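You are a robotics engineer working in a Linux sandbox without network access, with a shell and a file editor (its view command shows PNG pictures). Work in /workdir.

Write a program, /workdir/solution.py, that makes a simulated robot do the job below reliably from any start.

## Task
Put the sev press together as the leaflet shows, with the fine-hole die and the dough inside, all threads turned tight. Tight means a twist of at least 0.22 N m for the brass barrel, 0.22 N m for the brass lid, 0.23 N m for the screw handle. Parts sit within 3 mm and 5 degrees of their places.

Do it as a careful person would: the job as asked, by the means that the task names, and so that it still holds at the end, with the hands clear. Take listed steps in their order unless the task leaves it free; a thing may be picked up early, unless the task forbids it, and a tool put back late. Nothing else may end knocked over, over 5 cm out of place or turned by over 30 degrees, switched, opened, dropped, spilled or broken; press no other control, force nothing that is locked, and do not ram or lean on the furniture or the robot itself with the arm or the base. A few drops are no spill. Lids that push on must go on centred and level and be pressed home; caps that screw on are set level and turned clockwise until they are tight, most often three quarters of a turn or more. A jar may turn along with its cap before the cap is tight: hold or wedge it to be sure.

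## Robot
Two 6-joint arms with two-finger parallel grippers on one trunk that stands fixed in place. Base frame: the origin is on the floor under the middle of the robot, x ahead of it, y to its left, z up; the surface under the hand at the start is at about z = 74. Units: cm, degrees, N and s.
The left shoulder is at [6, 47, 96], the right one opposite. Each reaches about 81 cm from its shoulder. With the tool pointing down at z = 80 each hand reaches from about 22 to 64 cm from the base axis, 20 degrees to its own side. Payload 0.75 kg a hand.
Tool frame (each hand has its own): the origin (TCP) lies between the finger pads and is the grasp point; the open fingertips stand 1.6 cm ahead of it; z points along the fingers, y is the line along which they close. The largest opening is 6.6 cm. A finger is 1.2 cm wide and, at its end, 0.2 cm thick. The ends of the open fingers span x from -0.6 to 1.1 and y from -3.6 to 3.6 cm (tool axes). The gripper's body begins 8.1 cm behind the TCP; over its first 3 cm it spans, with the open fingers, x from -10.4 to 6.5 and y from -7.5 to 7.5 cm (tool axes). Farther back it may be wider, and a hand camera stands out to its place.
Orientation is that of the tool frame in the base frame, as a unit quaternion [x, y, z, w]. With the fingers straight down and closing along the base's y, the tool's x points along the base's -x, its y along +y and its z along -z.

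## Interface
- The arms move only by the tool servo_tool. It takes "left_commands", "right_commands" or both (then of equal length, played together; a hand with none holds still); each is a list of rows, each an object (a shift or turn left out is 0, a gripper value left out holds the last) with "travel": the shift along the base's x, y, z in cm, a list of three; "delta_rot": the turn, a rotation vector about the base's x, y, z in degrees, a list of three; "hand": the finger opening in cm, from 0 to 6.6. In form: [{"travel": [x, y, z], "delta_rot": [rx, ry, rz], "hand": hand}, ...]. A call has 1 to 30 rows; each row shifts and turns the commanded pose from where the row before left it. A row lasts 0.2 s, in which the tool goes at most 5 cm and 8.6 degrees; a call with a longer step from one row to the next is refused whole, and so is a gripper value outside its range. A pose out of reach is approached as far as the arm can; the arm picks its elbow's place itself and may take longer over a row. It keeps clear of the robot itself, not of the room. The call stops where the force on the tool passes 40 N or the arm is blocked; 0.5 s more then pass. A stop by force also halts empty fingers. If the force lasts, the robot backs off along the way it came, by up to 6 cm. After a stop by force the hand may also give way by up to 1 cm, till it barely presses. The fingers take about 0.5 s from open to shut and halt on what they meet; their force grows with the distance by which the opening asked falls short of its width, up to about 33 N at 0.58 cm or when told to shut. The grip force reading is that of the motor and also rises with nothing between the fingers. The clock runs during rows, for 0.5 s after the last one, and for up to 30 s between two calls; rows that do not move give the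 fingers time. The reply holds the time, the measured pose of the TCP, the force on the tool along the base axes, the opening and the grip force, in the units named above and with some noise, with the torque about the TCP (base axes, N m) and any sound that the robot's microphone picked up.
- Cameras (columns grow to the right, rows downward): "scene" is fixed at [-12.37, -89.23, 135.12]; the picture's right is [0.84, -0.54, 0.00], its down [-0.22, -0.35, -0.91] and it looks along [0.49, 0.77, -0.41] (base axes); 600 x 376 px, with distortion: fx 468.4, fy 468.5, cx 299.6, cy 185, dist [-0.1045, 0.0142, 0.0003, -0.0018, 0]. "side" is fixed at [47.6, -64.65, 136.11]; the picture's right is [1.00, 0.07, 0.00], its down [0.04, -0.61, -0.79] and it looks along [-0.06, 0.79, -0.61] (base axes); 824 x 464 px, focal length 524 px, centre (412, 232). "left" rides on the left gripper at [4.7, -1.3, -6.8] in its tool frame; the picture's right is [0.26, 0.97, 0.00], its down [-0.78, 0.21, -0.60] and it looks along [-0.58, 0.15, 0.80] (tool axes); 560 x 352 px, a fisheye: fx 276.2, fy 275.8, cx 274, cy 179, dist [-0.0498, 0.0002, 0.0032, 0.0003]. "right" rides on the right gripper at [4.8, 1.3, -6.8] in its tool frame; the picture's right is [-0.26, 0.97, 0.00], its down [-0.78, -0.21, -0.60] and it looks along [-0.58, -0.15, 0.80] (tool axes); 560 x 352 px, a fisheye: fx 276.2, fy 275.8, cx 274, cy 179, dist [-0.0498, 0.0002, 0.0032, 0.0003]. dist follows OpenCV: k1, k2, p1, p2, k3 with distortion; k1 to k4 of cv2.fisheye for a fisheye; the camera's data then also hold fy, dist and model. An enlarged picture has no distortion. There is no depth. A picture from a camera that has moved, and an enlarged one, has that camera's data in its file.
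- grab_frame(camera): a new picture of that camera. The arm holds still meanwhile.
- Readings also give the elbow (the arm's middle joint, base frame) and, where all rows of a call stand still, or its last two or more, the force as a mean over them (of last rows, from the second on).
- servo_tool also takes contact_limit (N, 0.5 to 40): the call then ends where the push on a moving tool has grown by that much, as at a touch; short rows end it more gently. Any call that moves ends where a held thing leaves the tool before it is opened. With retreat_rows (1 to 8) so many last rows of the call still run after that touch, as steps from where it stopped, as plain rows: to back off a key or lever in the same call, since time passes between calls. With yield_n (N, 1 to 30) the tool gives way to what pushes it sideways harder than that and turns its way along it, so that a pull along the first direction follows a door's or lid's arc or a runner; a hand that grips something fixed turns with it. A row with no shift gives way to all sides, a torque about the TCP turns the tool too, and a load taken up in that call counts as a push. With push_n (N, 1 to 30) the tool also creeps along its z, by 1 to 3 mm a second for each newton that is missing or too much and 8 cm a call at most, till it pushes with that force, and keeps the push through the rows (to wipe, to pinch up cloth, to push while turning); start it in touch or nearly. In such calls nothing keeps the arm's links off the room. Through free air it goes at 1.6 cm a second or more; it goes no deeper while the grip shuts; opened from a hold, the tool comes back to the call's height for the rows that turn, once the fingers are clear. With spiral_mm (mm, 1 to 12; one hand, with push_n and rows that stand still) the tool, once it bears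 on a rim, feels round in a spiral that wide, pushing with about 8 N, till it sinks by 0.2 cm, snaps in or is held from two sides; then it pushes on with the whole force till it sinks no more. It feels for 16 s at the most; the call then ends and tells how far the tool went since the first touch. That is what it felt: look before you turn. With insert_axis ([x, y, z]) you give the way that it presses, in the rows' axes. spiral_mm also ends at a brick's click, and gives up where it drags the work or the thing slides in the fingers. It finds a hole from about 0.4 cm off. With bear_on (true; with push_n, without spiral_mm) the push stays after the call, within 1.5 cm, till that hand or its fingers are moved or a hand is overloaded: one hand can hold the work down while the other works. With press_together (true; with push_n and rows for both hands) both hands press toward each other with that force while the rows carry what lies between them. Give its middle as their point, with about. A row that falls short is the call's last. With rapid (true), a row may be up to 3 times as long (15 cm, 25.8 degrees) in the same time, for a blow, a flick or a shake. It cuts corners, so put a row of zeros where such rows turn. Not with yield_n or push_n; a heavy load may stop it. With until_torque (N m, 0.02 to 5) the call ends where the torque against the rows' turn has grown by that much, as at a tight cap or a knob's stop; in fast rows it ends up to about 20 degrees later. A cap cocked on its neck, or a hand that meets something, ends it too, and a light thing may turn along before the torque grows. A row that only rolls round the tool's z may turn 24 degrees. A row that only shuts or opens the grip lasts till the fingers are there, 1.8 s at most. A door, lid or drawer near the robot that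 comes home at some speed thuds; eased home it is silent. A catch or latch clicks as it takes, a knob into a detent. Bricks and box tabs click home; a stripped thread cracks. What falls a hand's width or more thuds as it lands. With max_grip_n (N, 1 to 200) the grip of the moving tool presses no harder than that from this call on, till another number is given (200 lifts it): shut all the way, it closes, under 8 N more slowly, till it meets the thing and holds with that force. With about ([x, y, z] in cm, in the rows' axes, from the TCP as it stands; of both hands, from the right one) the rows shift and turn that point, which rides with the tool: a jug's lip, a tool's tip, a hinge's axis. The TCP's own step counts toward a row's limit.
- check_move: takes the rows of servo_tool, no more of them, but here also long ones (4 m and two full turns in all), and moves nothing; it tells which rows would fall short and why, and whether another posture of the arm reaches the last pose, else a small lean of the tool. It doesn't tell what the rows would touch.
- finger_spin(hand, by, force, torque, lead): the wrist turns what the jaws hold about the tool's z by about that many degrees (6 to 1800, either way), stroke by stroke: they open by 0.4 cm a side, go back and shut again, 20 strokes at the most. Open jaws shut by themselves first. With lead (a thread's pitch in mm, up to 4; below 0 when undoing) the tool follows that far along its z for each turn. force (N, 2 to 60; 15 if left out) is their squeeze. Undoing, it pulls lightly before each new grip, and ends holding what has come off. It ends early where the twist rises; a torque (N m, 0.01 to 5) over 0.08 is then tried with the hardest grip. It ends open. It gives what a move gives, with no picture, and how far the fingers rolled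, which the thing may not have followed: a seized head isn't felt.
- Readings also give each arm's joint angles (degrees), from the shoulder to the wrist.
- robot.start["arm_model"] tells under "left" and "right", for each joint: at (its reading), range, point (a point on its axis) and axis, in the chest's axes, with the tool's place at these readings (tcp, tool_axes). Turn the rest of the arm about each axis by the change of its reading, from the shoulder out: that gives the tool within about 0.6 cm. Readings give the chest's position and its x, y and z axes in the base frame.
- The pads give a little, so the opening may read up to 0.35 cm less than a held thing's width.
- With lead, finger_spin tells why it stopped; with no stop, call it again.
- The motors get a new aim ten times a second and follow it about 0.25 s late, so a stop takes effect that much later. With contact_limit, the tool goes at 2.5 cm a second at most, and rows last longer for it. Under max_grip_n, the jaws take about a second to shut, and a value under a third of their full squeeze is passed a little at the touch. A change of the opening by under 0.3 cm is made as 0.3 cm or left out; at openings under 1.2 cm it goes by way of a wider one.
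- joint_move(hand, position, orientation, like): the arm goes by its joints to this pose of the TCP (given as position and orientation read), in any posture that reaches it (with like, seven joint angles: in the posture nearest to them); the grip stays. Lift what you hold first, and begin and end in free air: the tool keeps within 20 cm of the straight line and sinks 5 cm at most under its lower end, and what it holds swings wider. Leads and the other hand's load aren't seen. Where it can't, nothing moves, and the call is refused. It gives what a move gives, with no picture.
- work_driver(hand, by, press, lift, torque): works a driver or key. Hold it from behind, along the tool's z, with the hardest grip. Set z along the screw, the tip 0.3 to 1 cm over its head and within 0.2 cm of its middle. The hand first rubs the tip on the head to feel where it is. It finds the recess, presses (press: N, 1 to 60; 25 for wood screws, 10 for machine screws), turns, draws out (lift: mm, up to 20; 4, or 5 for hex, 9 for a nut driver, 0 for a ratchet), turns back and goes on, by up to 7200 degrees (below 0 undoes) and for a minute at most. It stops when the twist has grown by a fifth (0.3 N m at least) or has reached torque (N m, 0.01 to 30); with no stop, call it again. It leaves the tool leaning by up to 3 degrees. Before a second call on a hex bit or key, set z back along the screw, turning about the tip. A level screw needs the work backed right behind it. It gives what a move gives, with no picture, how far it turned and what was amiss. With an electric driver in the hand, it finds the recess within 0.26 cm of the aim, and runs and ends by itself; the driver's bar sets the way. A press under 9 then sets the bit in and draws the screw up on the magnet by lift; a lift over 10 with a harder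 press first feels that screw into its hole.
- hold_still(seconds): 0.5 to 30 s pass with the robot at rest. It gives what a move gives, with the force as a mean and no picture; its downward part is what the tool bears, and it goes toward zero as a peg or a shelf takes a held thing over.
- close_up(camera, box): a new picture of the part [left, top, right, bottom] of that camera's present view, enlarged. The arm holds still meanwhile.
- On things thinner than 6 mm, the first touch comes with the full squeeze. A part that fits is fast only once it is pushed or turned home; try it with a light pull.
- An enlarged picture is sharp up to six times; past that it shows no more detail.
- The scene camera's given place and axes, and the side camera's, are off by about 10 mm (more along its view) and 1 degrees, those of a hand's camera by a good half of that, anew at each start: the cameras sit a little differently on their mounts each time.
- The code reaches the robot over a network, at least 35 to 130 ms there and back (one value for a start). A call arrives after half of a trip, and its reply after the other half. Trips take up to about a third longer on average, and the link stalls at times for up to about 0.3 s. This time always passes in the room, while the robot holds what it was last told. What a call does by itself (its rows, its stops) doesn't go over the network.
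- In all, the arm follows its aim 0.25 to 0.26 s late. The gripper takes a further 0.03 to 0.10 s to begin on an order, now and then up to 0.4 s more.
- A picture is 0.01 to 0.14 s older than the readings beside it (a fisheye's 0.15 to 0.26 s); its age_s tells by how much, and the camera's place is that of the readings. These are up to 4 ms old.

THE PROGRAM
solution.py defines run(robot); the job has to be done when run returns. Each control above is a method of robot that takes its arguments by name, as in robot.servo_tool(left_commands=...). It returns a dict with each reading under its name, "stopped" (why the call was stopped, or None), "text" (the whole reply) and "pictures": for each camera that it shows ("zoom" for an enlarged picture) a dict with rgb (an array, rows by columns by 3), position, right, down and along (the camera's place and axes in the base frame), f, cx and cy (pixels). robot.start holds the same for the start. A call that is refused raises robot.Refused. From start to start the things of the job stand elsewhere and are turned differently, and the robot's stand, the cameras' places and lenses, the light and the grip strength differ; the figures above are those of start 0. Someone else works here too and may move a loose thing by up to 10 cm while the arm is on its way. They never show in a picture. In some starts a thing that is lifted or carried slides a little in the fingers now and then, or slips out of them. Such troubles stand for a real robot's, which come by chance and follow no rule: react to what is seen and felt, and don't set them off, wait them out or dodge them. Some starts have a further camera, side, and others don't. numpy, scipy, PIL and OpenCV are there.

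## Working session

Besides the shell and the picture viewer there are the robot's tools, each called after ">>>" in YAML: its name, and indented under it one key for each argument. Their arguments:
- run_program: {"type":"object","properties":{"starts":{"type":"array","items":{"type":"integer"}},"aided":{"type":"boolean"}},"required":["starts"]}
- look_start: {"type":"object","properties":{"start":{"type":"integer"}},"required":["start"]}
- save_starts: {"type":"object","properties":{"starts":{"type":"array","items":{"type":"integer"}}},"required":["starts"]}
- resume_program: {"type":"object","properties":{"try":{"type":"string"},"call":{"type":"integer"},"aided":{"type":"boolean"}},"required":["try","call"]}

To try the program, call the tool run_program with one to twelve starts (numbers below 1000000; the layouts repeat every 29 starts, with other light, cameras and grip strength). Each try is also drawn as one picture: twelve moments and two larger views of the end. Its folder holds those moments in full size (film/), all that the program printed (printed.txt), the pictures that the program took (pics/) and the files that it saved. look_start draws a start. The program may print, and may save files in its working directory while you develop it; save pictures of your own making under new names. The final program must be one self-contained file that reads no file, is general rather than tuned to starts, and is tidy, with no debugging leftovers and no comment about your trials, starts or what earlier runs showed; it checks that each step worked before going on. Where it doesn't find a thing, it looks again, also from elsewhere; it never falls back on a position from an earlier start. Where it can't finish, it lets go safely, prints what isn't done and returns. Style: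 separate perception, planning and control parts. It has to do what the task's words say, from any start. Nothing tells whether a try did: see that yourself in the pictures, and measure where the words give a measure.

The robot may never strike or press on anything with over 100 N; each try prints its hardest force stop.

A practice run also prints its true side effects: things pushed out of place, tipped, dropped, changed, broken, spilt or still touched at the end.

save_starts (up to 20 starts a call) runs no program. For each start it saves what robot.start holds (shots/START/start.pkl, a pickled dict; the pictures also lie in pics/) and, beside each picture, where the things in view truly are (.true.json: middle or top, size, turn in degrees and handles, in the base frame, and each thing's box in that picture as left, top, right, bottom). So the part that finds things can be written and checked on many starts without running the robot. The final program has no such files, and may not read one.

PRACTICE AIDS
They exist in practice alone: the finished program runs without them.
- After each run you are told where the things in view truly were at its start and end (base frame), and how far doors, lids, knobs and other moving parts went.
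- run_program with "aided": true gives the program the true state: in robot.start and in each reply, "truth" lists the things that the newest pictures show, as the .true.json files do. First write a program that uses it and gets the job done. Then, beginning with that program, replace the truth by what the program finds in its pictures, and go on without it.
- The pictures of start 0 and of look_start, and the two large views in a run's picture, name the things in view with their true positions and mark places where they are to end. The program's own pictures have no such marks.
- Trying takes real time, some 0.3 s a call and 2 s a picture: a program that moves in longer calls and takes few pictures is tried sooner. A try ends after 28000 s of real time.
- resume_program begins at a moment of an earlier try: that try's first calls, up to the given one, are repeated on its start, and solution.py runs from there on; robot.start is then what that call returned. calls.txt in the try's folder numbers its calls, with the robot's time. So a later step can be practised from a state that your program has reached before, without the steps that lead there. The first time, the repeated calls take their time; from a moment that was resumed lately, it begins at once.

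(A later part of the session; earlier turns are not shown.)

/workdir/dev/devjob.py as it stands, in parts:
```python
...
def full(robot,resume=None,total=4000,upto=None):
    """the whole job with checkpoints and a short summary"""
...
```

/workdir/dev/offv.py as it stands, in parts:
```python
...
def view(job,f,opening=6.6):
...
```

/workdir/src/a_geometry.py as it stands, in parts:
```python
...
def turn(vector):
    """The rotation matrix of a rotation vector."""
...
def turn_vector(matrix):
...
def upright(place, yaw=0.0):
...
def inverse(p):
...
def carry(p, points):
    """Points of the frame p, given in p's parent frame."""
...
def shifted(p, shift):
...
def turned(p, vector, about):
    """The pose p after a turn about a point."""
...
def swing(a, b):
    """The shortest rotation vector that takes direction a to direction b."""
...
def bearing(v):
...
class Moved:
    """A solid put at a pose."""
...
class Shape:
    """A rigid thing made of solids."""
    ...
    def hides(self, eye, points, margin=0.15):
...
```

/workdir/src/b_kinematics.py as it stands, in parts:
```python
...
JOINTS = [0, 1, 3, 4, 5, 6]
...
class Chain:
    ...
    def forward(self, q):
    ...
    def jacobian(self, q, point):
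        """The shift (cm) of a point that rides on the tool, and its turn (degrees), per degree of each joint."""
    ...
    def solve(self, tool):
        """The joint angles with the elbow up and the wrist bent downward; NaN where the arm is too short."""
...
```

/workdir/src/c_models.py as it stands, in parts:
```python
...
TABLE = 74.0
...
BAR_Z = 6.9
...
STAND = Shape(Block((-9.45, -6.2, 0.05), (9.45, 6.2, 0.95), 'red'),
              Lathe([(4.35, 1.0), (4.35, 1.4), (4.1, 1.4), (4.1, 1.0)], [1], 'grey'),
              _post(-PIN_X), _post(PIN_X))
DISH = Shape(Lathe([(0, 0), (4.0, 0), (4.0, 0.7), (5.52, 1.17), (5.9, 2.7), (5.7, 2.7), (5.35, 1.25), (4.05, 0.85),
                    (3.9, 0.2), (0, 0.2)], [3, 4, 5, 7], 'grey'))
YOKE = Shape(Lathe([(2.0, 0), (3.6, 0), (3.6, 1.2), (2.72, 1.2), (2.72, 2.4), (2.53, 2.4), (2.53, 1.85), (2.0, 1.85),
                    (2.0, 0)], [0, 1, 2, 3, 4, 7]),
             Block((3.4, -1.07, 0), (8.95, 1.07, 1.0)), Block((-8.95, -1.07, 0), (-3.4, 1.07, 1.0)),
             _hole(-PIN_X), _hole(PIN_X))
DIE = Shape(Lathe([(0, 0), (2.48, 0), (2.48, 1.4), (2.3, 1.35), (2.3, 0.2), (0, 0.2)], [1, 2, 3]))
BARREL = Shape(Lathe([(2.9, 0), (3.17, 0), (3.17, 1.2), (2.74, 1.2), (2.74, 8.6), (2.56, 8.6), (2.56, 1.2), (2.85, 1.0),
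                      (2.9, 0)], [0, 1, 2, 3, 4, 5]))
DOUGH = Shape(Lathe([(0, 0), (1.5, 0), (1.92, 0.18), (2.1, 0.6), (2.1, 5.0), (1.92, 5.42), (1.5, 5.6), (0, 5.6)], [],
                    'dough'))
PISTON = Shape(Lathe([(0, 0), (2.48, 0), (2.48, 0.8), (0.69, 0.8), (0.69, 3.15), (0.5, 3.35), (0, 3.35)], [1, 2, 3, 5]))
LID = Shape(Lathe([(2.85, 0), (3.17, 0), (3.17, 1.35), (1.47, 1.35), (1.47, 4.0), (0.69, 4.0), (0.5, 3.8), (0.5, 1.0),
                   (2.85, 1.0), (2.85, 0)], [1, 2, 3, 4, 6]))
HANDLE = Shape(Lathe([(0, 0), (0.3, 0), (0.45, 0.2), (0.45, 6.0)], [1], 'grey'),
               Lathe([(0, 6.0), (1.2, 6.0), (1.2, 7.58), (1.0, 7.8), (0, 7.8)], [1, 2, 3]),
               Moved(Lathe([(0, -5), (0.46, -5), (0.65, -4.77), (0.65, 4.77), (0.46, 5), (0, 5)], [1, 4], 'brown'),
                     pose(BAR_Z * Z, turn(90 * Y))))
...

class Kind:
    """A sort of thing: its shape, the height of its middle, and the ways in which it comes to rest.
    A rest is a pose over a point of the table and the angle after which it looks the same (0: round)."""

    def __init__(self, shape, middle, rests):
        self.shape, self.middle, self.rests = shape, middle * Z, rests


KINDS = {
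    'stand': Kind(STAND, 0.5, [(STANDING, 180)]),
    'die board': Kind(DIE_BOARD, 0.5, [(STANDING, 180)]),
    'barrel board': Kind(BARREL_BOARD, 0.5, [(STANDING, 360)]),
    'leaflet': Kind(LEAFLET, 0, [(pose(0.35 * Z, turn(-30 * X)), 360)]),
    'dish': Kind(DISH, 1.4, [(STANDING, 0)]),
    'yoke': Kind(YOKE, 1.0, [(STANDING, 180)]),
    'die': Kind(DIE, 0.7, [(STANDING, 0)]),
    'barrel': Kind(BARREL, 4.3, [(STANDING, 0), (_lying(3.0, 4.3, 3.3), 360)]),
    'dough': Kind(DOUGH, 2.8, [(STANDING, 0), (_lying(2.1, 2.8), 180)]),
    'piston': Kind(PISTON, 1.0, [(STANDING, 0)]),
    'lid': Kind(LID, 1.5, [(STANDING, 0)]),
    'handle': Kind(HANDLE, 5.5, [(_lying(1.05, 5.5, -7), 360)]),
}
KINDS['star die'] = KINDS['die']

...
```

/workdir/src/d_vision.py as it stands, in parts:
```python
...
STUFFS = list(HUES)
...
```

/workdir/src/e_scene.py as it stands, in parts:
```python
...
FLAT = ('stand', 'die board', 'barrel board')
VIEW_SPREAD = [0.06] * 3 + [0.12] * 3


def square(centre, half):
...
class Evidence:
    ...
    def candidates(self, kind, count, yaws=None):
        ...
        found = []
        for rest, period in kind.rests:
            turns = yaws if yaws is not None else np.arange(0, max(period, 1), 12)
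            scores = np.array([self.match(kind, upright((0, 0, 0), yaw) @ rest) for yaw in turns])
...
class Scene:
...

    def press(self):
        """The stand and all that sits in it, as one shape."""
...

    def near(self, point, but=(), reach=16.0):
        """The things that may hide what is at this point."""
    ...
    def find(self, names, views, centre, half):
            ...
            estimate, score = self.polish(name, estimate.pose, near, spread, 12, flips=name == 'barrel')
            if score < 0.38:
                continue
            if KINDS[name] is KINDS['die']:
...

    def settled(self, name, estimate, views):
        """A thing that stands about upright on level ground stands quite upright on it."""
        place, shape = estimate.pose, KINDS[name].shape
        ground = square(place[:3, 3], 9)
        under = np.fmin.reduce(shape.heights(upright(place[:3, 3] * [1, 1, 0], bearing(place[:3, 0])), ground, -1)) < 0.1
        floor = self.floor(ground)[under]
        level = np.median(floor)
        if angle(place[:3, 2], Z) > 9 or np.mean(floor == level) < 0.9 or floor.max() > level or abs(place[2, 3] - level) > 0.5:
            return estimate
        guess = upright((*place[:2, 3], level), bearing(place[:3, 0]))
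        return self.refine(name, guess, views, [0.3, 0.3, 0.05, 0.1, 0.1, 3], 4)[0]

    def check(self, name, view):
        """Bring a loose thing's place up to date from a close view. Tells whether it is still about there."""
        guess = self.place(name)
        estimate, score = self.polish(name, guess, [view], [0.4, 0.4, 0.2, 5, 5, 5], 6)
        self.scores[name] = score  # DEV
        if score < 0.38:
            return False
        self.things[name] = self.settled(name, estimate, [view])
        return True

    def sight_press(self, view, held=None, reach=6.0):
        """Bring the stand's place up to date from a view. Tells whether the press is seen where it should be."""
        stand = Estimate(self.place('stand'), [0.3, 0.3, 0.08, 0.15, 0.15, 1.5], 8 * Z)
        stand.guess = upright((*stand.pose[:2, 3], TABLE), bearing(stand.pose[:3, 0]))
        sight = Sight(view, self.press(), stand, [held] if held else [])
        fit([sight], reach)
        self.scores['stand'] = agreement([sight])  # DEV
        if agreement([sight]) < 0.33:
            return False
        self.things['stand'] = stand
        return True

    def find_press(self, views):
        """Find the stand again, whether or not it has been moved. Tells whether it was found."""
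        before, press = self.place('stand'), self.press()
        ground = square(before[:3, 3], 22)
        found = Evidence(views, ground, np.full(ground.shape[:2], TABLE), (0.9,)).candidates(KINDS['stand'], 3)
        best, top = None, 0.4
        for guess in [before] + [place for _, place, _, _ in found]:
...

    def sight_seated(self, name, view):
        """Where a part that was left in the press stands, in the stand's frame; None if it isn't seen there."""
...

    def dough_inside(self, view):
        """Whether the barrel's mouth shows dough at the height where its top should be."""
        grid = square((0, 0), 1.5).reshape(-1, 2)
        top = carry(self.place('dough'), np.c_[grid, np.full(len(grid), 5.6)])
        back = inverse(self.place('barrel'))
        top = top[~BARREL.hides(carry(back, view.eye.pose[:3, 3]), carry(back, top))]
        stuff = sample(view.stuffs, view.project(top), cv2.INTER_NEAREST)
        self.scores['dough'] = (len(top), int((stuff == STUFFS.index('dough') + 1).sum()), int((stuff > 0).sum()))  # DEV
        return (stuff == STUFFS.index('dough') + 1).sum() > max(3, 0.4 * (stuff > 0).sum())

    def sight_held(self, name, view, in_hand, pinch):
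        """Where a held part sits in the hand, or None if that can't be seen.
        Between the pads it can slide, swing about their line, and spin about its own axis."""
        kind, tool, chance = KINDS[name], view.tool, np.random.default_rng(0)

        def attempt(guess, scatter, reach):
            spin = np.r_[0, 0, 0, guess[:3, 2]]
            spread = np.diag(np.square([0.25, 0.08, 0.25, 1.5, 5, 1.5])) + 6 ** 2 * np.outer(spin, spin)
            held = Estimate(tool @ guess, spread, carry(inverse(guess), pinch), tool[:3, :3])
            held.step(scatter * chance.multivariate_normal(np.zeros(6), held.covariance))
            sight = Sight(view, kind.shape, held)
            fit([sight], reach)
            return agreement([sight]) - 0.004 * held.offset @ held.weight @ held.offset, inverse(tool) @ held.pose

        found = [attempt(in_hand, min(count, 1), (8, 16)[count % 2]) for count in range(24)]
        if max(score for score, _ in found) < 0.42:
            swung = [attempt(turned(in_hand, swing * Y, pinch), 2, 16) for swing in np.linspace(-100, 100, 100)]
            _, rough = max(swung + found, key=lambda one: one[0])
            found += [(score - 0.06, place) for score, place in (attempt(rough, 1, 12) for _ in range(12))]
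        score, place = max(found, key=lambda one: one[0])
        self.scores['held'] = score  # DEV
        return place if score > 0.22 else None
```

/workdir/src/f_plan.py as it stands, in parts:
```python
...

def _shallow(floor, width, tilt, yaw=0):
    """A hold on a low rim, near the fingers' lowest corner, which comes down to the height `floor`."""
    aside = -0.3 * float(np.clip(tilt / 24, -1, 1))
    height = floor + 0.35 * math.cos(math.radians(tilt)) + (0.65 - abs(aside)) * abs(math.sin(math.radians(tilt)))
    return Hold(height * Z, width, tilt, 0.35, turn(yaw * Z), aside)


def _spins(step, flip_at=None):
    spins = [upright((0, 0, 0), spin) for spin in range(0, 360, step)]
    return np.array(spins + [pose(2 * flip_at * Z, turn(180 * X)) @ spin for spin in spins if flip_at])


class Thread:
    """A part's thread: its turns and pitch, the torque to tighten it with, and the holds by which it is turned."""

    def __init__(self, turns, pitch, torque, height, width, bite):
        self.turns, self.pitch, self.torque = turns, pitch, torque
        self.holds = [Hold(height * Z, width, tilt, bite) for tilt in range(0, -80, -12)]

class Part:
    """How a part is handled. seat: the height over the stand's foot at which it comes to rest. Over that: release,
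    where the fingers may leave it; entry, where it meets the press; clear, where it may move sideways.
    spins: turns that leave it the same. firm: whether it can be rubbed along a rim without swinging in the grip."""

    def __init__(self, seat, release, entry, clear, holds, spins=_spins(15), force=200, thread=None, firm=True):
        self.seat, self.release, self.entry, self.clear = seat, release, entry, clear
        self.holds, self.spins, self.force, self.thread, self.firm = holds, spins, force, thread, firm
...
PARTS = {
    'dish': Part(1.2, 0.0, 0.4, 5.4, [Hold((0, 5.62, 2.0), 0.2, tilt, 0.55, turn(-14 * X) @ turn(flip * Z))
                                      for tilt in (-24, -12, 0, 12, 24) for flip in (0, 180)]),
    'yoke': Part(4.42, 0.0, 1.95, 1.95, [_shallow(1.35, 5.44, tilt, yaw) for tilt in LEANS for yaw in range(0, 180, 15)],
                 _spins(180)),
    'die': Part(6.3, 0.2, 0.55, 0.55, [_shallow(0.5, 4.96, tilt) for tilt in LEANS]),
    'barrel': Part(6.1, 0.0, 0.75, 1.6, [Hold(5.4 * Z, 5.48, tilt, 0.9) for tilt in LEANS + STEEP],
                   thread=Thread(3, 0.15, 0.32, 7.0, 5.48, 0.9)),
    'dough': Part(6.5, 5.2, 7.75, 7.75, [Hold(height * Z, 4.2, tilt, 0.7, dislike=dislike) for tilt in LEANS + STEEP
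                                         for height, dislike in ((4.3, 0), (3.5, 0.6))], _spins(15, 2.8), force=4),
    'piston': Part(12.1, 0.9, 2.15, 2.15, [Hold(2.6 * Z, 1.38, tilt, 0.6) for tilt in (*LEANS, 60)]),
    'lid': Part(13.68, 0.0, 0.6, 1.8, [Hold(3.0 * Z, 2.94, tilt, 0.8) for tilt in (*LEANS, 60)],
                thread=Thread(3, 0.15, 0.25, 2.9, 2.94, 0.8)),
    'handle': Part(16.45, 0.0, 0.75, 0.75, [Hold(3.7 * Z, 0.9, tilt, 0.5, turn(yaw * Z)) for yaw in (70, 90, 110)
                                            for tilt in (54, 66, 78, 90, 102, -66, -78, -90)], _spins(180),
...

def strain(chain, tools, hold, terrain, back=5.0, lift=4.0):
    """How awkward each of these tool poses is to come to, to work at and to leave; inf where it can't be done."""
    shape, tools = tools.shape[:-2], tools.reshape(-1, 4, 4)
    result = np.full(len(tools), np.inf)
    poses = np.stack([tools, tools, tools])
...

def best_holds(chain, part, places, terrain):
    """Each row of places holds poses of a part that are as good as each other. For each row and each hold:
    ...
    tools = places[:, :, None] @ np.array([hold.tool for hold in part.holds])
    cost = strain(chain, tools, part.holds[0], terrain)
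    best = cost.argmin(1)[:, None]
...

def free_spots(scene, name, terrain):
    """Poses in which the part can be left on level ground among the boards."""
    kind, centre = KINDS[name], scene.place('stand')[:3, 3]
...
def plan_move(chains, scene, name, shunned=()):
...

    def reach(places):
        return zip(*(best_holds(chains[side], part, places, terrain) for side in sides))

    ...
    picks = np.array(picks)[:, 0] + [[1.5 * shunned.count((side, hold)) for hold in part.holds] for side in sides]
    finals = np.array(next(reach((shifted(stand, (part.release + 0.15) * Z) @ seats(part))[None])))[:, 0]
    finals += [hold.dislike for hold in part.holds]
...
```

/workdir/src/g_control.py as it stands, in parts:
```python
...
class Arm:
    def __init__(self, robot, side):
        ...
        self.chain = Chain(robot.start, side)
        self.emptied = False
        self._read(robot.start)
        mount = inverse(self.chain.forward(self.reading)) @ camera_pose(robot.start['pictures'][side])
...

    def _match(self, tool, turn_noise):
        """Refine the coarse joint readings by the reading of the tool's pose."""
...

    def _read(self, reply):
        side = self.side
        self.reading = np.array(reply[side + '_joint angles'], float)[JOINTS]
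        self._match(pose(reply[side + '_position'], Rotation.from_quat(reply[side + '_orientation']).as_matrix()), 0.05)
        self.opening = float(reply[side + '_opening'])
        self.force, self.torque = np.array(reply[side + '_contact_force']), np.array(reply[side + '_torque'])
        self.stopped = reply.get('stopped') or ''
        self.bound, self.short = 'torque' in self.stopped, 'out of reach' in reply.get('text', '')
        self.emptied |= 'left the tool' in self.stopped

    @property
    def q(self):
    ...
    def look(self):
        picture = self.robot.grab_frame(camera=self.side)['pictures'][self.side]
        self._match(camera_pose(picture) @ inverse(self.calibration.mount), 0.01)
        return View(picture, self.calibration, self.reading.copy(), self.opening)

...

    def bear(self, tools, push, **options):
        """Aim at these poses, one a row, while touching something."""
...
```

```bash
cd /workdir && cat src/a_geometry.py; cat dev/plan1.py dev/plan2.py dev/mont.py dev/tr.py; ls runs | tail -30
```

```text
import functools
import itertools
import math

import cv2
import numpy as np
from scipy import ndimage
from scipy.spatial.transform import Rotation

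# ======================================================================================
# Geometry: poses are 4 x 4 matrices, lengths are in cm and angles in degrees.
# ======================================================================================

X, Y, Z = np.eye(3)


def unit(v):
    v = np.asarray(v, float)
    return v / np.maximum(np.linalg.norm(v, axis=-1, keepdims=True), 1e-12)


def norm(v):
    return float(np.linalg.norm(v))


def turn(vector):
    """The rotation matrix of a rotation vector."""
    return cv2.Rodrigues(np.radians(np.asarray(vector, float)))[0]


def turn_vector(matrix):
    return Rotation.from_matrix(matrix[:3, :3]).as_rotvec(degrees=True)


def pose(place=(0, 0, 0), axes=None):
    result = np.eye(4)
    result[:3, 3] = place
    if axes is not None:
        result[:3, :3] = axes
    return result


def upright(place, yaw=0.0):
    return pose(place, turn(yaw * Z))


def inverse(p):
    return pose(-p[:3, :3].T @ p[:3, 3], p[:3, :3].T)


def carry(p, points):
    """Points of the frame p, given in p's parent frame."""
    return np.asarray(points, float) @ p[:3, :3].T + p[:3, 3]


def shifted(p, shift):
    return pose(p[:3, 3] + shift, p[:3, :3])


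def turned(p, vector, about):
    """The pose p after a turn about a point."""
    r = turn(vector)
    return pose(about + r @ (p[:3, 3] - about), r @ p[:3, :3])


def angle(a, b):
    return math.degrees(math.atan2(norm(np.cross(a, b)), float(np.dot(a, b))))


def swing(a, b):
    """The shortest rotation vector that takes direction a to direction b."""
    axis = np.cross(a, b)
    if norm(axis) < 1e-9:
        axis = np.cross(a, X if abs(a[0]) < 0.9 else Y)
    return unit(axis) * angle(a, b)


def bearing(v):
    return math.degrees(math.atan2(v[1], v[0]))


def heading(degrees):
    return np.array([math.cos(math.radians(degrees)), math.sin(math.radians(degrees)), 0.0])


def wrap(degrees, period=360.0):
    return (degrees + period / 2) % period - period / 2


class Lathe:
    """A solid of revolution about z. A corner of the profile is (radius, height); the rims are the
    indices of the corners that show as an edge."""

    def __init__(self, profile, rims, stuff='brass'):
        self.profile, self.rims, self.stuff = np.array(profile, float), rims, stuff
        r, z = self.profile[:, 0].max(), self.profile[:, 1]
        self.corners = np.array(list(itertools.product((-r, r), (-r, r), (z.min(), z.max()))))

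    def skin(self):
        dense = np.vstack([np.linspace(a, b, int(norm(b - a) / 1.5) + 2) for a, b in zip(self.profile, self.profile[1:])])
        return np.array([r * heading(a) + z * Z for r, z in np.unique(dense, axis=0) for a in range(0, 360, 30 if r > 1 else 90)])

    def edges(self, eye, step):
        """Points and tangents of the rims and of the outline as seen from the eye."""
        points, tangents = [np.zeros((0, 3))], [np.zeros((0, 3))]
        for r, z in self.profile[list(self.rims)]:
            a = np.linspace(0, 2 * np.pi, max(12, int(2 * np.pi * r / step)), endpoint=False)
            points.append(np.c_[r * np.cos(a), r * np.sin(a), np.full(len(a), z)])
            tangents.append(np.c_[-np.sin(a), np.cos(a), np.zeros(len(a))])
        reach, toward = math.hypot(eye[0], eye[1]) + 1e-9, math.atan2(eye[1], eye[0])
        for (r0, z0), (r1, z1) in zip(self.profile[:-1], self.profile[1:]):
            if z1 - z0 < 0.3:
                continue
            cosine = (r0 + (r1 - r0) / (z1 - z0) * (eye[2] - z0)) / reach
            if abs(cosine) >= 1:
                continue
            count = max(2, int((z1 - z0) / step))
            share = ((np.arange(count) + 0.5) / count)[:, None]
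            for a in (toward + math.acos(cosine), toward - math.acos(cosine)):
                start = np.array([r0 * math.cos(a), r0 * math.sin(a), z0])
                end = np.array([r1 * math.cos(a), r1 * math.sin(a), z1])
                points.append(start + share * (end - start))
                tangents.append(np.tile(unit(end - start), (count, 1)))
        return np.vstack(points), np.vstack(tangents)

    def hit(self, o, d):
        """The multiple of each ray d from o at which it first meets the solid (inf if never)."""
        dz = np.where(np.abs(d[:, 2]) < 1e-9, 1e-9, d[:, 2])
        flat, mixed = d[:, 0] ** 2 + d[:, 1] ** 2, o[0] * d[:, 0] + o[1] * d[:, 1]
        base = o[0] ** 2 + o[1] ** 2
        best = np.full(len(d), np.inf)
        for (r0, z0), (r1, z1) in zip(self.profile[:-1], self.profile[1:]):
            if abs(z1 - z0) < 1e-6:
                t = (z0 - o[2]) / dz
                r2 = base + 2 * t * mixed + t * t * flat
                on = (t > 0) & (r2 >= min(r0, r1) ** 2) & (r2 <= max(r0, r1) ** 2)
                best = np.where(on, np.minimum(best, t), best)
                continue
            slope = (r1 - r0) / (z1 - z0)
            at_eye = r0 + slope * (o[2] - z0)
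            a = flat - (slope * dz) ** 2
            a = np.where(np.abs(a) < 1e-12, 1e-12, a)
            b = mixed - at_eye * slope * dz
            square = b * b - a * (base - at_eye ** 2)
            root = np.sqrt(np.maximum(square, 0))
            for t in ((-b - root) / a, (-b + root) / a):
                z = o[2] + t * dz
                on = (square > 0) & (t > 0) & (z >= min(z0, z1)) & (z <= max(z0, z1))
                best = np.where(on, np.minimum(best, t), best)
        return best


class Block:
    """A box between two corners."""

    def __init__(self, low, high, stuff='brass'):
        self.low, self.high = np.array(low, float), np.array(high, float)
        self.stuff = stuff
        self.corners = np.array(list(itertools.product(*zip(low, high))), float)

    def skin(self):
        return self.edges(None, 1.0)[0]

    def edges(self, eye, step):
        points, tangents = [], []
        for k in range(3):
            i, j = (k + 1) % 3, (k + 2) % 3
            count = max(2, int((self.high[k] - self.low[k]) / step))
            for a in (self.low[i], self.high[i]):
                for b in (self.low[j], self.high[j]):
                    line = np.zeros((count, 3))
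                    line[:, i], line[:, j] = a, b
                    line[:, k] = self.low[k] + (np.arange(count) + 0.5) / count * (self.high[k] - self.low[k])
                    points.append(line)
                    tangents.append(np.tile(np.eye(3)[k], (count, 1)))
        return np.vstack(points), np.vstack(tangents)

    def hit(self, eye, rays):
        d = np.where(np.abs(rays) < 1e-9, 1e-9, rays)
        a, b = (self.low - eye) / d, (self.high - eye) / d
        enter, leave = np.minimum(a, b).max(1), np.maximum(a, b).min(1)
        return np.where((enter < leave) & (enter > 0), enter, np.inf)


class Moved:
    """A solid put at a pose."""

    def __init__(self, solid, place):
        self.solid, self.place, self.back, self.stuff = solid, place, inverse(place), solid.stuff
        self.corners = carry(place, solid.corners)

    def skin(self):
        return carry(self.place, self.solid.skin())

    def edges(self, eye, step):
        points, tangents = self.solid.edges(carry(self.back, eye), step)
        return carry(self.place, points), tangents @ self.place[:3, :3].T

    def hit(self, eye, rays):
        return self.solid.hit(carry(self.back, eye), rays @ self.place[:3, :3])


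class Shape:
    """A rigid thing made of solids."""

    def __init__(self, *solids):
        self.solids = solids
        self.corners = np.vstack([solid.corners for solid in solids])
        self.skin = np.vstack([solid.skin() for solid in solids])

    def hit(self, eye, rays):
        return np.min([solid.hit(eye, rays) for solid in self.solids], axis=0)

    def heights(self, place, ground, side=1):
        """Where each solid's top (with side -1, its underside) lies over these points; NaN beside it."""
        eye = place[:3, 3] + side * 3000 * Z
        rays = np.c_[ground.reshape(-1, 2), np.full(ground[..., 0].size, place[2, 3])] - eye
        shares = np.array([solid.hit(carry(inverse(place), eye), rays @ place[:3, :3]) for solid in self.solids])
        return (eye[2] + np.where(np.isinf(shares), np.nan, shares) * rays[:, 2]).reshape(-1, *ground.shape[:-1])

    def hides(self, eye, points, margin=0.15):
        rays = points - eye
        return (1 - self.hit(eye, rays)) * np.linalg.norm(rays, axis=1) > margin

    def edges(self, eye, step):
        """Points and tangents of the edges that can be seen from the eye."""
        found = [solid.edges(eye, step) for solid in self.solids]
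        points, tangents = np.vstack([f[0] for f in found]), np.vstack([f[1] for f in found])
        seen = ~self.hides(eye, points)
        return points[seen], tangents[seen]
"""offline: direct plans on all layouts from truth"""
from sv import *
from f_plan import *
import time
N={'stand':'press stand','die board':'die board','barrel board':'barrel board','dish':'catch dish','yoke':'brass yoke','die':'fine-hole die','barrel':'brass barrel','dough':'dough roll','piston':'brass piston','lid':'brass lid','handle':'screw handle','star die':'star die'}
def true_scene(s):
    T=truth(s); sc=Scene()
    for n,m in N.items():
        t=T[m]; c=np.array(t['centre'])
        if t['tilt']<45: p=upright(c-t['size'][2]/2*Z+(.3*Z if t['tilt'] else 0),t['yaw'])
        else: p=pose(c,turn(t['yaw']*Z)@turn(t['tilt']*X))@pose(-t['size'][2]/2*Z)
        sc.things[n]=Estimate(p)
    S=sc.place('stand')[:3,3]
    L=tpose(T['leaflet']) if 'leaflet' in T else upright(S+[28,0,0],-90)
    sc.things['leaflet']=Estimate(L@pose((0,-9.6,0))@KINDS['leaflet'].rests[0][0]); return sc
if __name__=='__main__':
  st=pickle.load(open('/workdir/shots/0/start.pkl','rb')); ch={h:Chain(st,h) for h in('left','right')}
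  for s in range(29):
    sc=true_scene(s); out=[]; t0=time.time()
    for n,part in PARTS.items():
        T=Terrain(sc.shapes([n])); goal=[sc.place('stand')@upright(part.seat*Z,y) for y in (range(0,180,15) if n=='handle' else [0])]; best=(np.inf,); pk=pl=''
        for h in ch:
            a=best_holds(ch[h],part,[sc.place(n)],T)[0][0]; b=best_holds(ch[h],part,goal,T,part.entry if n in('dough','piston','handle') else .2)[0].min(0)
            c=a+b+[x.dislike for x in part.holds]; pk+=h[0]*bool(np.isfinite(a).any()); pl+=h[0]*bool(np.isfinite(b).any())
            if c.min()<best[0]: best=(c.min(),h[0],part.holds[c.argmin()].tilt)
        out.append(f"{n} {best[1]}{best[2]} {best[0]:.1f}" if len(best)>1 else f"{n.upper()} {pk}>{pl}")
        del sc.things[n]; sc.seated[n]=pose(part.seat*Z)
    print(s,*out,round(time.time()-t0),sep=' | ')
from plan1 import *
st=pickle.load(open('/workdir/shots/0/start.pkl','rb')); ch={h:Chain(st,h) for h in('left','right')}
for s in map(int,sys.argv[1:]):
    sc=true_scene(s); out=[]; t0=time.time()
    for n,part in PARTS.items():
        o=n[:3]; side='right'
        for k in range(4):
            m=plan_move(ch,sc,n)
            if m is None: o+=' NONE'; break
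            o+=f" {m.side[0]}{m.hold.tilt}"; side=m.side
            if m.spot is None: o+=f" {m.cost:.0f}"; break
            o+='>'+('U' if m.spot[2,2]>.9 else 'L'); sc.things[n]=Estimate(m.spot)
        del sc.things[n]; sc.seated[n]=pose(part.seat*Z)
        if part.thread:
            L=[]; tot=0
            while tot<part.thread.turns*360 and len(L)<40:
                r=plan_stroke(ch,sc,n,side)
                if r is None: L.append('NONE'); break
                m,arc=r; side=m.side; tot+=arc; L.append(f'{side[0]}{m.hold.tilt}:{arc}'); sc.seated[n]=sc.seated[n]@upright((0,0,0),-arc)
                if n!='handle': break
            o+=' ('+' '.join(L[-2:])+(f' x{len(L)}' if n=='handle' else '')+')'
        out.append(o)
    print(s,*out,round(time.time()-t0),sep='|',flush=True)
import sys
from PIL import Image, ImageDraw
def mont(files,out,cols=3,scale=1.0,labels=None):
    ims=[Image.open(f).convert('RGB') if isinstance(f,str) else Image.fromarray(f) for f in files]
    w=max(i.width for i in ims); h=max(i.height for i in ims)
    w=int(w*scale);h=int(h*scale)
    rows=(len(ims)+cols-1)//cols
    M=Image.new('RGB',(cols*w,rows*h))
    for k,i in enumerate(ims):
        i=i.resize((int(i.width*scale),int(i.height*scale)),Image.LANCZOS)
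        ImageDraw.Draw(i).text((3,3),labels[k] if labels else (files[k][-30:] if isinstance(files[k],str) else str(k)),fill=(255,0,255))
        M.paste(i,((k%cols)*w,(k//cols)*h))
    M.save(out)
if __name__=='__main__':
    mont(sys.argv[4:],sys.argv[1],int(sys.argv[2]),float(sys.argv[3]))
import json,glob,sys
def truth(s):
    d={}
    for f in glob.glob(f'/workdir/shots/{s}/pics/*.true.json'):
        for t in json.load(open(f))['things']:
            d[t['name']]=t
    return d
if __name__=='__main__':
    names=sorted(truth(0))
    for n in names:
        print(n)
        for s in range(29):
            t=truth(s).get(n)
            if t: print('  ',s,t['centre'],t['size'],t['yaw'],t['tilt'],t['foot_top_z'], {k:v for k,v in t.items() if k not in('centre','size','yaw','tilt','foot_top_z','name','box')} or '')
            else: print('  ',s,None)
015_start55
016_start24
016_start26
017_start24
018_start24
019_start24
020_start24
021_start24
022_start24
023_start24
024_start24
025_start24
026_start24
027_start24
028_start24
029_start24
030_start24
031_start0
032_start0
032_start14
032_start19
032_start2
032_start25
032_start9
033_start2
033_start9
034_start14
035_start14
036_start14
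036_start25
```

```bash
cd /workdir && cp -r src /tmp/src_bak_036 && python - <<'EOF'
import re
def sub(f,a,b,n=1):
    s=open(f).read(); assert s.count(a)>=1,(f,a[:60]); assert n!=1 or s.count(a)==1,(f,a[:60],s.count(a)); open(f,'w').write(s.replace(a,b))
def between(f,a,b,new):
    s=open(f).read(); i=s.index(a); j=s.index(b,i) if b else len(s); open(f,'w').write(s[:i]+new+s[j:])

# ---- control
g='src/g_control.py'
between(g,'    def _match(self','        self.opening = float','''    def _read(self, reply):
        """Take in a reply. The coarse joint readings are refined by the reading of the tool's pose."""
        side = self.side
        coarse = np.array(reply[side + '_joint angles'], float)[JOINTS]
        have = self.chain.forward(coarse)
        read = pose(reply[side + '_position'], Rotation.from_quat(reply[side + '_orientation']).as_matrix())
        noise = np.array([0.005] * 3 + [0.05] * 3)
        miss = np.r_[read[:3, 3] - have[:3, 3], turn_vector(read @ inverse(have))] / noise
        rows = self.chain.jacobian(coarse, have[:3, 3]) / noise[:, None]
        self.reading = coarse + np.linalg.solve(rows.T @ rows + np.eye(6) / 0.05 ** 2, rows.T @ miss)
''')
sub(g,"        self._match(camera_pose(picture) @ inverse(self.calibration.mount), 0.01)\n","")
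sub(g,"        self.emptied = False\n        self._read(robot.start)","        self.emptied = self.shut = False\n        self._read(robot.start)")
sub(g,"        self.emptied = False\n        return self.send([self.aim]","        self.emptied, self.shut = False, opening == 0\n        return self.send([self.aim]")
sub(g,"    def bear(self",'''    def rise(self, height):
        """Go straight up, or swing up from the shoulder where the arm is too short for that."""
        path = straight(self.chain, self.tool, shifted(self.tool, height * Z))
        return self.follow([self.q - height * np.eye(6)[1]] if path is None else path, 0.3)

    def bear(self''')

# ---- vision
d='src/d_vision.py'
open(d,'a').write('''

def fit_near(views, shape, prior, reaches, in_front=(), scatter=1.0):
    """Fit from a prior estimate and from guesses round it, since shiny brass has many false fits: once for each
    of the reaches. Gives the best estimate and its agreement, less a little for straying from the prior."""
    chance, best, top = np.random.default_rng(0), None, -np.inf
    for count, reach in enumerate(reaches):
        estimate = Estimate(prior.guess, prior.covariance, prior.pivot)
        estimate.step(scatter * min(count, 1) * chance.multivariate_normal(np.zeros(6), prior.covariance))
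        sights = [Sight(view, shape, estimate, in_front) for view in views]
        fit(sights, reach)
        score = agreement(sights) - 0.004 * estimate.offset @ estimate.weight @ estimate.offset
        if score > top:
            best, top = estimate, score
    return best, top
''')

# ---- models
c='src/c_models.py'
between(c,'class Kind:',"KINDS['star die']",'''class Kind:
    """A sort of thing: its shape, the height of its middle, whether it is round, and the ways in which it comes
    to rest. A rest is a pose over a point of the table and the angle after which it looks the same (0: any)."""

    def __init__(self, shape, middle, rests, round=True):
        self.shape, self.middle, self.rests, self.round = shape, middle * Z, rests, round


KINDS = {
    'stand': Kind(STAND, 0.5, [(STANDING, 180)], False),
    'die board': Kind(DIE_BOARD, 0.5, [(STANDING, 180)], False),
    'barrel board': Kind(BARREL_BOARD, 0.5, [(STANDING, 360)], False),
    'leaflet': Kind(LEAFLET, 0, [(pose(0.35 * Z, turn(-30 * X)), 360)], False),
    'dish': Kind(DISH, 1.4, [(STANDING, 0)]),
    'yoke': Kind(YOKE, 1.0, [(STANDING, 180)], False),
    'die': Kind(DIE, 0.7, [(STANDING, 0)]),
    'barrel': Kind(BARREL, 4.3, [(STANDING, 0), (_lying(3.0, 4.3, 3.3), 360)]),
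    'dough': Kind(DOUGH, 2.8, [(STANDING, 0), (_lying(2.1, 2.8), 180)]),
    'piston': Kind(PISTON, 1.0, [(STANDING, 0)]),
    'lid': Kind(LID, 1.5, [(STANDING, 0)]),
    'handle': Kind(HANDLE, 5.5, [(_lying(1.05, 5.5, -7), 360)], False),
}
''')
sub(c,"rests, round=True):\n        self.shape, self.middle, self.rests, self.round = shape, middle * Z, rests, round","rests, is_round=True):\n        self.shape, self.middle, self.rests, self.is_round = shape, middle * Z, rests, is_round")

# ---- scene
e='src/e_scene.py'
between(e,'    def press(self)','    def near(self','''    def press(self, but=()):
        """The stand and what sits in it, as one shape."""
        parts = [Moved(solid, place) for name, place in self.seated.items() if name not in but for solid in KINDS[name].shape.solids]
        return Shape(*STAND.solids, *parts)

''')
between(e,'    def settled(self','    def find_press','''    def settled(self, name, estimate, views):
        """A thing that is about in one of its rests on level ground is quite so, and touches that ground."""
        kind, place = KINDS[name], estimate.pose
        ups = np.array([place[:3, :3] @ turn(spin * Z) @ rest[2, :3]
                        for rest, _ in kind.rests for spin in range(0, 360, 2 if kind.is_round else 180)])
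        level = turned(place, swing(ups[ups[:, 2].argmax()], Z), carry(place, kind.middle))
        skin = carry(level, kind.shape.skin)
        floor = self.floor(skin[skin[:, 2] < skin[:, 2].min() + 0.2, :2])
        drop = skin[:, 2].min() - round(floor.mean())
        if np.abs(skin[:, 2] - drop - carry(place, kind.shape.skin)[:, 2]).max() > (0.4 if np.ptp(floor) else 1.0):
            return estimate
        lean = 0.1 if abs(level[2, 2]) > 0.99 else 1.5
        prior = Estimate(shifted(level, -drop * Z), [0.3, 0.3, 0.05, lean, lean, 3], kind.middle)
        return fit_near(views, kind.shape, prior, (4, 8) * 2, self.near(prior.centre, [name]), 0.5)[0]

    def check(self, name, view):
        """Bring a loose thing's place up to date from a close view. Gives how well it is seen about there."""
        kind = KINDS[name]
        prior = Estimate(self.place(name), [0.5, 0.5, 0.15, 3, 3, 3], kind.middle)
        estimate, score = fit_near([view], kind.shape, prior, (8, 16) * 8, self.near(prior.centre, [name]))
        if score > WELL_SEEN:
            self.things[name] = self.settled(name, estimate, [view])
        return score

    def sight_press(self, view, held=(), but=('handle',)):
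        """Bring the stand's place up to date from a view. Tells whether the press is seen about where it should be.
        Held things, and the parts that are left out, only hide it."""
        place, press = self.place('stand'), self.press(but)
        guess = upright((*place[:2, 3], TABLE), bearing(place[:3, 0]))
        in_front = [*held, *((KINDS[name].shape, Estimate(self.place(name))) for name in but if name in self.seated)]
        stand, score = fit_near([view], press, Estimate(guess, [0.3, 0.3, 0.08, 0.15, 0.15, 1.5], 8 * Z), (6,), in_front)
        if score < 0.55:
            wide, better = fit_near([view], press, Estimate(guess, [0.8, 0.8, 0.12, 0.2, 0.2, 2.5], 8 * Z), (24, 12) * 5, in_front)
            if better > score + 0.04:
                stand, score = wide, better
        self.scores['stand'] = score  # DEV
        if score > 0.33:
            self.things['stand'] = stand
        return score > 0.33

    def sight_bar(self, view):
        """Bring the way in which the handle's bar points up to date from a view."""
        bar, hub = Shape(HANDLE.solids[2]), [(Shape(HANDLE.solids[1]), Estimate(self.place('handle')))]
        priors = [Estimate(self.place('handle') @ upright((0, 0, 0), yaw), [0.1, 0.1, 0.2, 0.5, 0.5, 6], BAR_Z * Z) for yaw in range(0, 180, 9)]
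        found = [fit_near([view], bar, prior, (16,), hub) for prior in priors]
        estimate, score = max(found, key=lambda one: one[1] * (0.3 + right_stuff([view], bar, one[0].pose, hub)))
        self.scores['bar'] = score  # DEV
        if score > 0.25:
            yaw = bearing((inverse(self.place('stand')) @ estimate.pose)[:3, 0])
            self.seated['handle'] = upright(self.seated['handle'][:3, 3], yaw)

''')
between(e,'    def sight_seated(self','    def dough_inside','''    def anchored(self, name, view):
        """A view of a part in the press, set into the stand's frame by the rest of the press; None if that isn't seen."""
        if not self.sight_press(view, but=(name,)):
            return None
        if name == 'handle':
            self.sight_bar(view)
        view.eye = Estimate(inverse(self.place('stand')) @ view.eye.pose)
        return view

    def sight_seated(self, name, views, play):
        """Where anchored views show a part that was left in the press: just at its seat, unless some pose within
        the play is seen much better. None if it isn't seen."""
        kind, seat, press = KINDS[name], self.seated[name], [(self.press([name]), Estimate(STANDING))]
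        _, plain = fit_near(views, kind.shape, Estimate(seat, [0.05, 0.05, 0.07, 0.4, 0.4, 2], kind.middle), (4, 6) * 2, press)
        free, score = fit_near(views, kind.shape, Estimate(seat, play, kind.middle), (8, 16) * 8, press)
        self.scores[name] = (round(plain, 2), round(score, 2))  # DEV
        if plain > max(0.3, 0.88 * score):
            return seat
        return free.pose if score > 0.3 else None

''')
between(e,'    def dough_inside',None,'''    def dough_inside(self, view):
        """Whether the barrel's mouth shows dough at the height where its top should be, in an anchored view."""
        grid = square((0, 0), 1.5).reshape(-1, 2)
        top = carry(self.seated['dough'], np.c_[grid, np.full(len(grid), 5.6)])
        back = inverse(self.seated['barrel'])
        top = top[~BARREL.hides(carry(back, view.eye.pose[:3, 3]), carry(back, top))]
        stuff = sample(view.stuffs, view.project(top), cv2.INTER_NEAREST)
        self.scores['dough'] = (len(top), int((stuff == STUFFS.index('dough') + 1).sum()), int((stuff > 0).sum()))  # DEV
        return (stuff == STUFFS.index('dough') + 1).sum() > max(3, 0.4 * (stuff > 0).sum())

    def sight_held(self, name, view, in_hand, pinch):
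        """Where a held part sits in the hand, or None if that can't be seen.
        Between the pads it can slide, swing about their line, and spin about its own axis."""
        tool = view.tool

        def attempt(guess, reaches, scatter=1.0):
            spin = np.r_[0, 0, 0, guess[:3, 2]]
            spread = np.diag(np.square([0.25, 0.08, 0.25, 1.5, 5, 1.5])) + 6 ** 2 * np.outer(spin, spin)
            prior = Estimate(tool @ guess, spread, carry(inverse(guess), pinch), tool[:3, :3])
            held, score = fit_near([view], KINDS[name].shape, prior, reaches, scatter=scatter)
            return score, inverse(tool) @ held.pose

        found = [attempt(in_hand, (8, 16) * 12)]
        if found[0][0] < 0.42:
            swung = [attempt(turned(in_hand, swing * Y, pinch), (16,) * 3, 2.0) for swing in range(-100, 101, 5)]
            score, place = attempt(max(swung + found, key=lambda one: one[0])[1], (12,) * 12)
            found.append((score - 0.06, place))
        score, place = max(found, key=lambda one: one[0])
        self.scores['held'] = score  # DEV
        return place if score > 0.22 else None
''')
sub(e,"VIEW_SPREAD = [0.06] * 3 + [0.12] * 3\n","VIEW_SPREAD = [0.06] * 3 + [0.12] * 3\nWELL_SEEN = 0.38   # the agreement from which a loose thing counts as seen\n")
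sub(e,"            if score < 0.38:\n                continue","            if score < WELL_SEEN:\n                continue")
sub(e,"before, press = self.place('stand'), self.press()","before, press = self.place('stand'), self.press(['handle'])")

# ---- plan
f='src/f_plan.py'
between(f,'def _shallow(','def _spins(','''def _shallow(floor, width, tilt, yaw=0):
    """A hold on a low rim, near the fingers' lowest corner, which comes down to the height `floor`."""
    aside = -0.3 * float(np.clip(tilt / 24, -1, 1))
    height = floor + 0.35 * math.cos(math.radians(tilt)) + (0.65 - abs(aside)) * abs(math.sin(math.radians(tilt)))
    return Hold(height * Z, width, tilt, 0.35, turn(yaw * Z), aside)


def _handle_holds():
    """Holds on the lying handle, leaning along the rod that they pinch: on its screw, or on an arm of its bar."""
    holds = []
    for lean, sense in itertools.product((-36, -24, -12, 0, 12, 24, 36), (1, -1)):
        aside, bite = -0.3 * float(np.clip(lean / 24, -1, 1)), 0.5 - abs(lean) / 240
        holds.append(Hold(4.0 * Z, 0.9, 90 * sense + lean, bite, turn(90 * Z), aside))
        holds += [Hold((x, 0, BAR_Z), 1.3, lean, bite + 0.15, turn(-90 * X) @ turn((90 - 90 * sense) * Z), aside, np.inf) for x in (-2.9, 2.9)]
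    return holds


''')
between(f,"    'handle': Part(","}\n\n\ndef strain","""    'handle': Part(16.45, 0.0, 0.75, 0.75, _handle_holds(), _spins(180), thread=Thread(4, 0.2, 0.35, BAR_Z, 2.4, 0.7), firm=False),
""")
sub(f,'''def best_holds(chain, part, places, terrain):''','''def best_holds(chain, part, places, terrain, lift=4.0):''')
sub(f,"cost = strain(chain, tools, part.holds[0], terrain)","cost = strain(chain, tools, part.holds[0], terrain, lift=lift)")
sub(f,'''    def reach(places):
        return zip(*(best_holds(chains[side], part, places, terrain) for side in sides))''','''    def reach(places, lift=4.0):
        return zip(*(best_holds(chains[side], part, places, terrain, lift) for side in sides))''')
sub(f,"@ seats(part))[None])))[:, 0]","@ seats(part))[None], part.over - part.release)))[:, 0]")
sub(f,"where the fingers may leave it; entry, where it meets the press; clear, where it may move sideways.","where the fingers may leave it; entry, where it meets the press; over, where it may move freely sideways.")
sub(f,"""seat, release, entry, clear, holds, spins=_spins(15), force=200, thread=None, firm=True):
        self.seat, self.release, self.entry, self.clear = seat, release, entry, clear""","""seat, release, entry, over, holds, spins=_spins(15), force=200, thread=None, firm=True):
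        self.seat, self.release, self.entry, self.over = seat, release, entry, over""")
for a,b in (("Part(1.2, 0.0, 0.4, 5.4,","Part(1.2, 0.0, 0.4, 7.2,"),("Part(4.42, 0.0, 1.95, 1.95,","Part(4.42, 0.0, 1.95, 3.75,"),("Part(6.3, 0.2, 0.55, 0.55,","Part(6.3, 0.2, 0.55, 2.35,"),
            ("Part(6.1, 0.0, 0.75, 1.6,","Part(6.1, 0.0, 0.75, 3.4,"),("Part(6.5, 5.2, 7.75, 7.75,","Part(6.5, 5.2, 7.75, 9.55,"),("Part(12.1, 0.9, 2.15, 2.15,","Part(12.1, 0.9, 2.15, 3.95,"),
            ("Part(13.68, 0.0, 0.6, 1.8,","Part(13.68, 0.0, 0.6, 3.6,"),("Part(16.45, 0.0, 0.75, 0.75,","Part(16.45, 0.0, 0.75, 2.55,")): sub(f,a,b)
sub(f,'''def free_spots(scene, name, terrain):
    """Poses in which the part can be left on level ground among the boards."""''','''def free_spots(scene, name, terrain, rests=None):
    """Poses in which the part can be left on level ground among the boards: in its own rests, or in these."""''')
sub(f,"    for rest, period in kind.rests:\n        for yaw in range(0, max(period, 1), 45):","    for rest, period in rests or kind.rests:\n        for yaw in range(0, max(period, 1), 45):")
EOF
```

```text
(no output)
```

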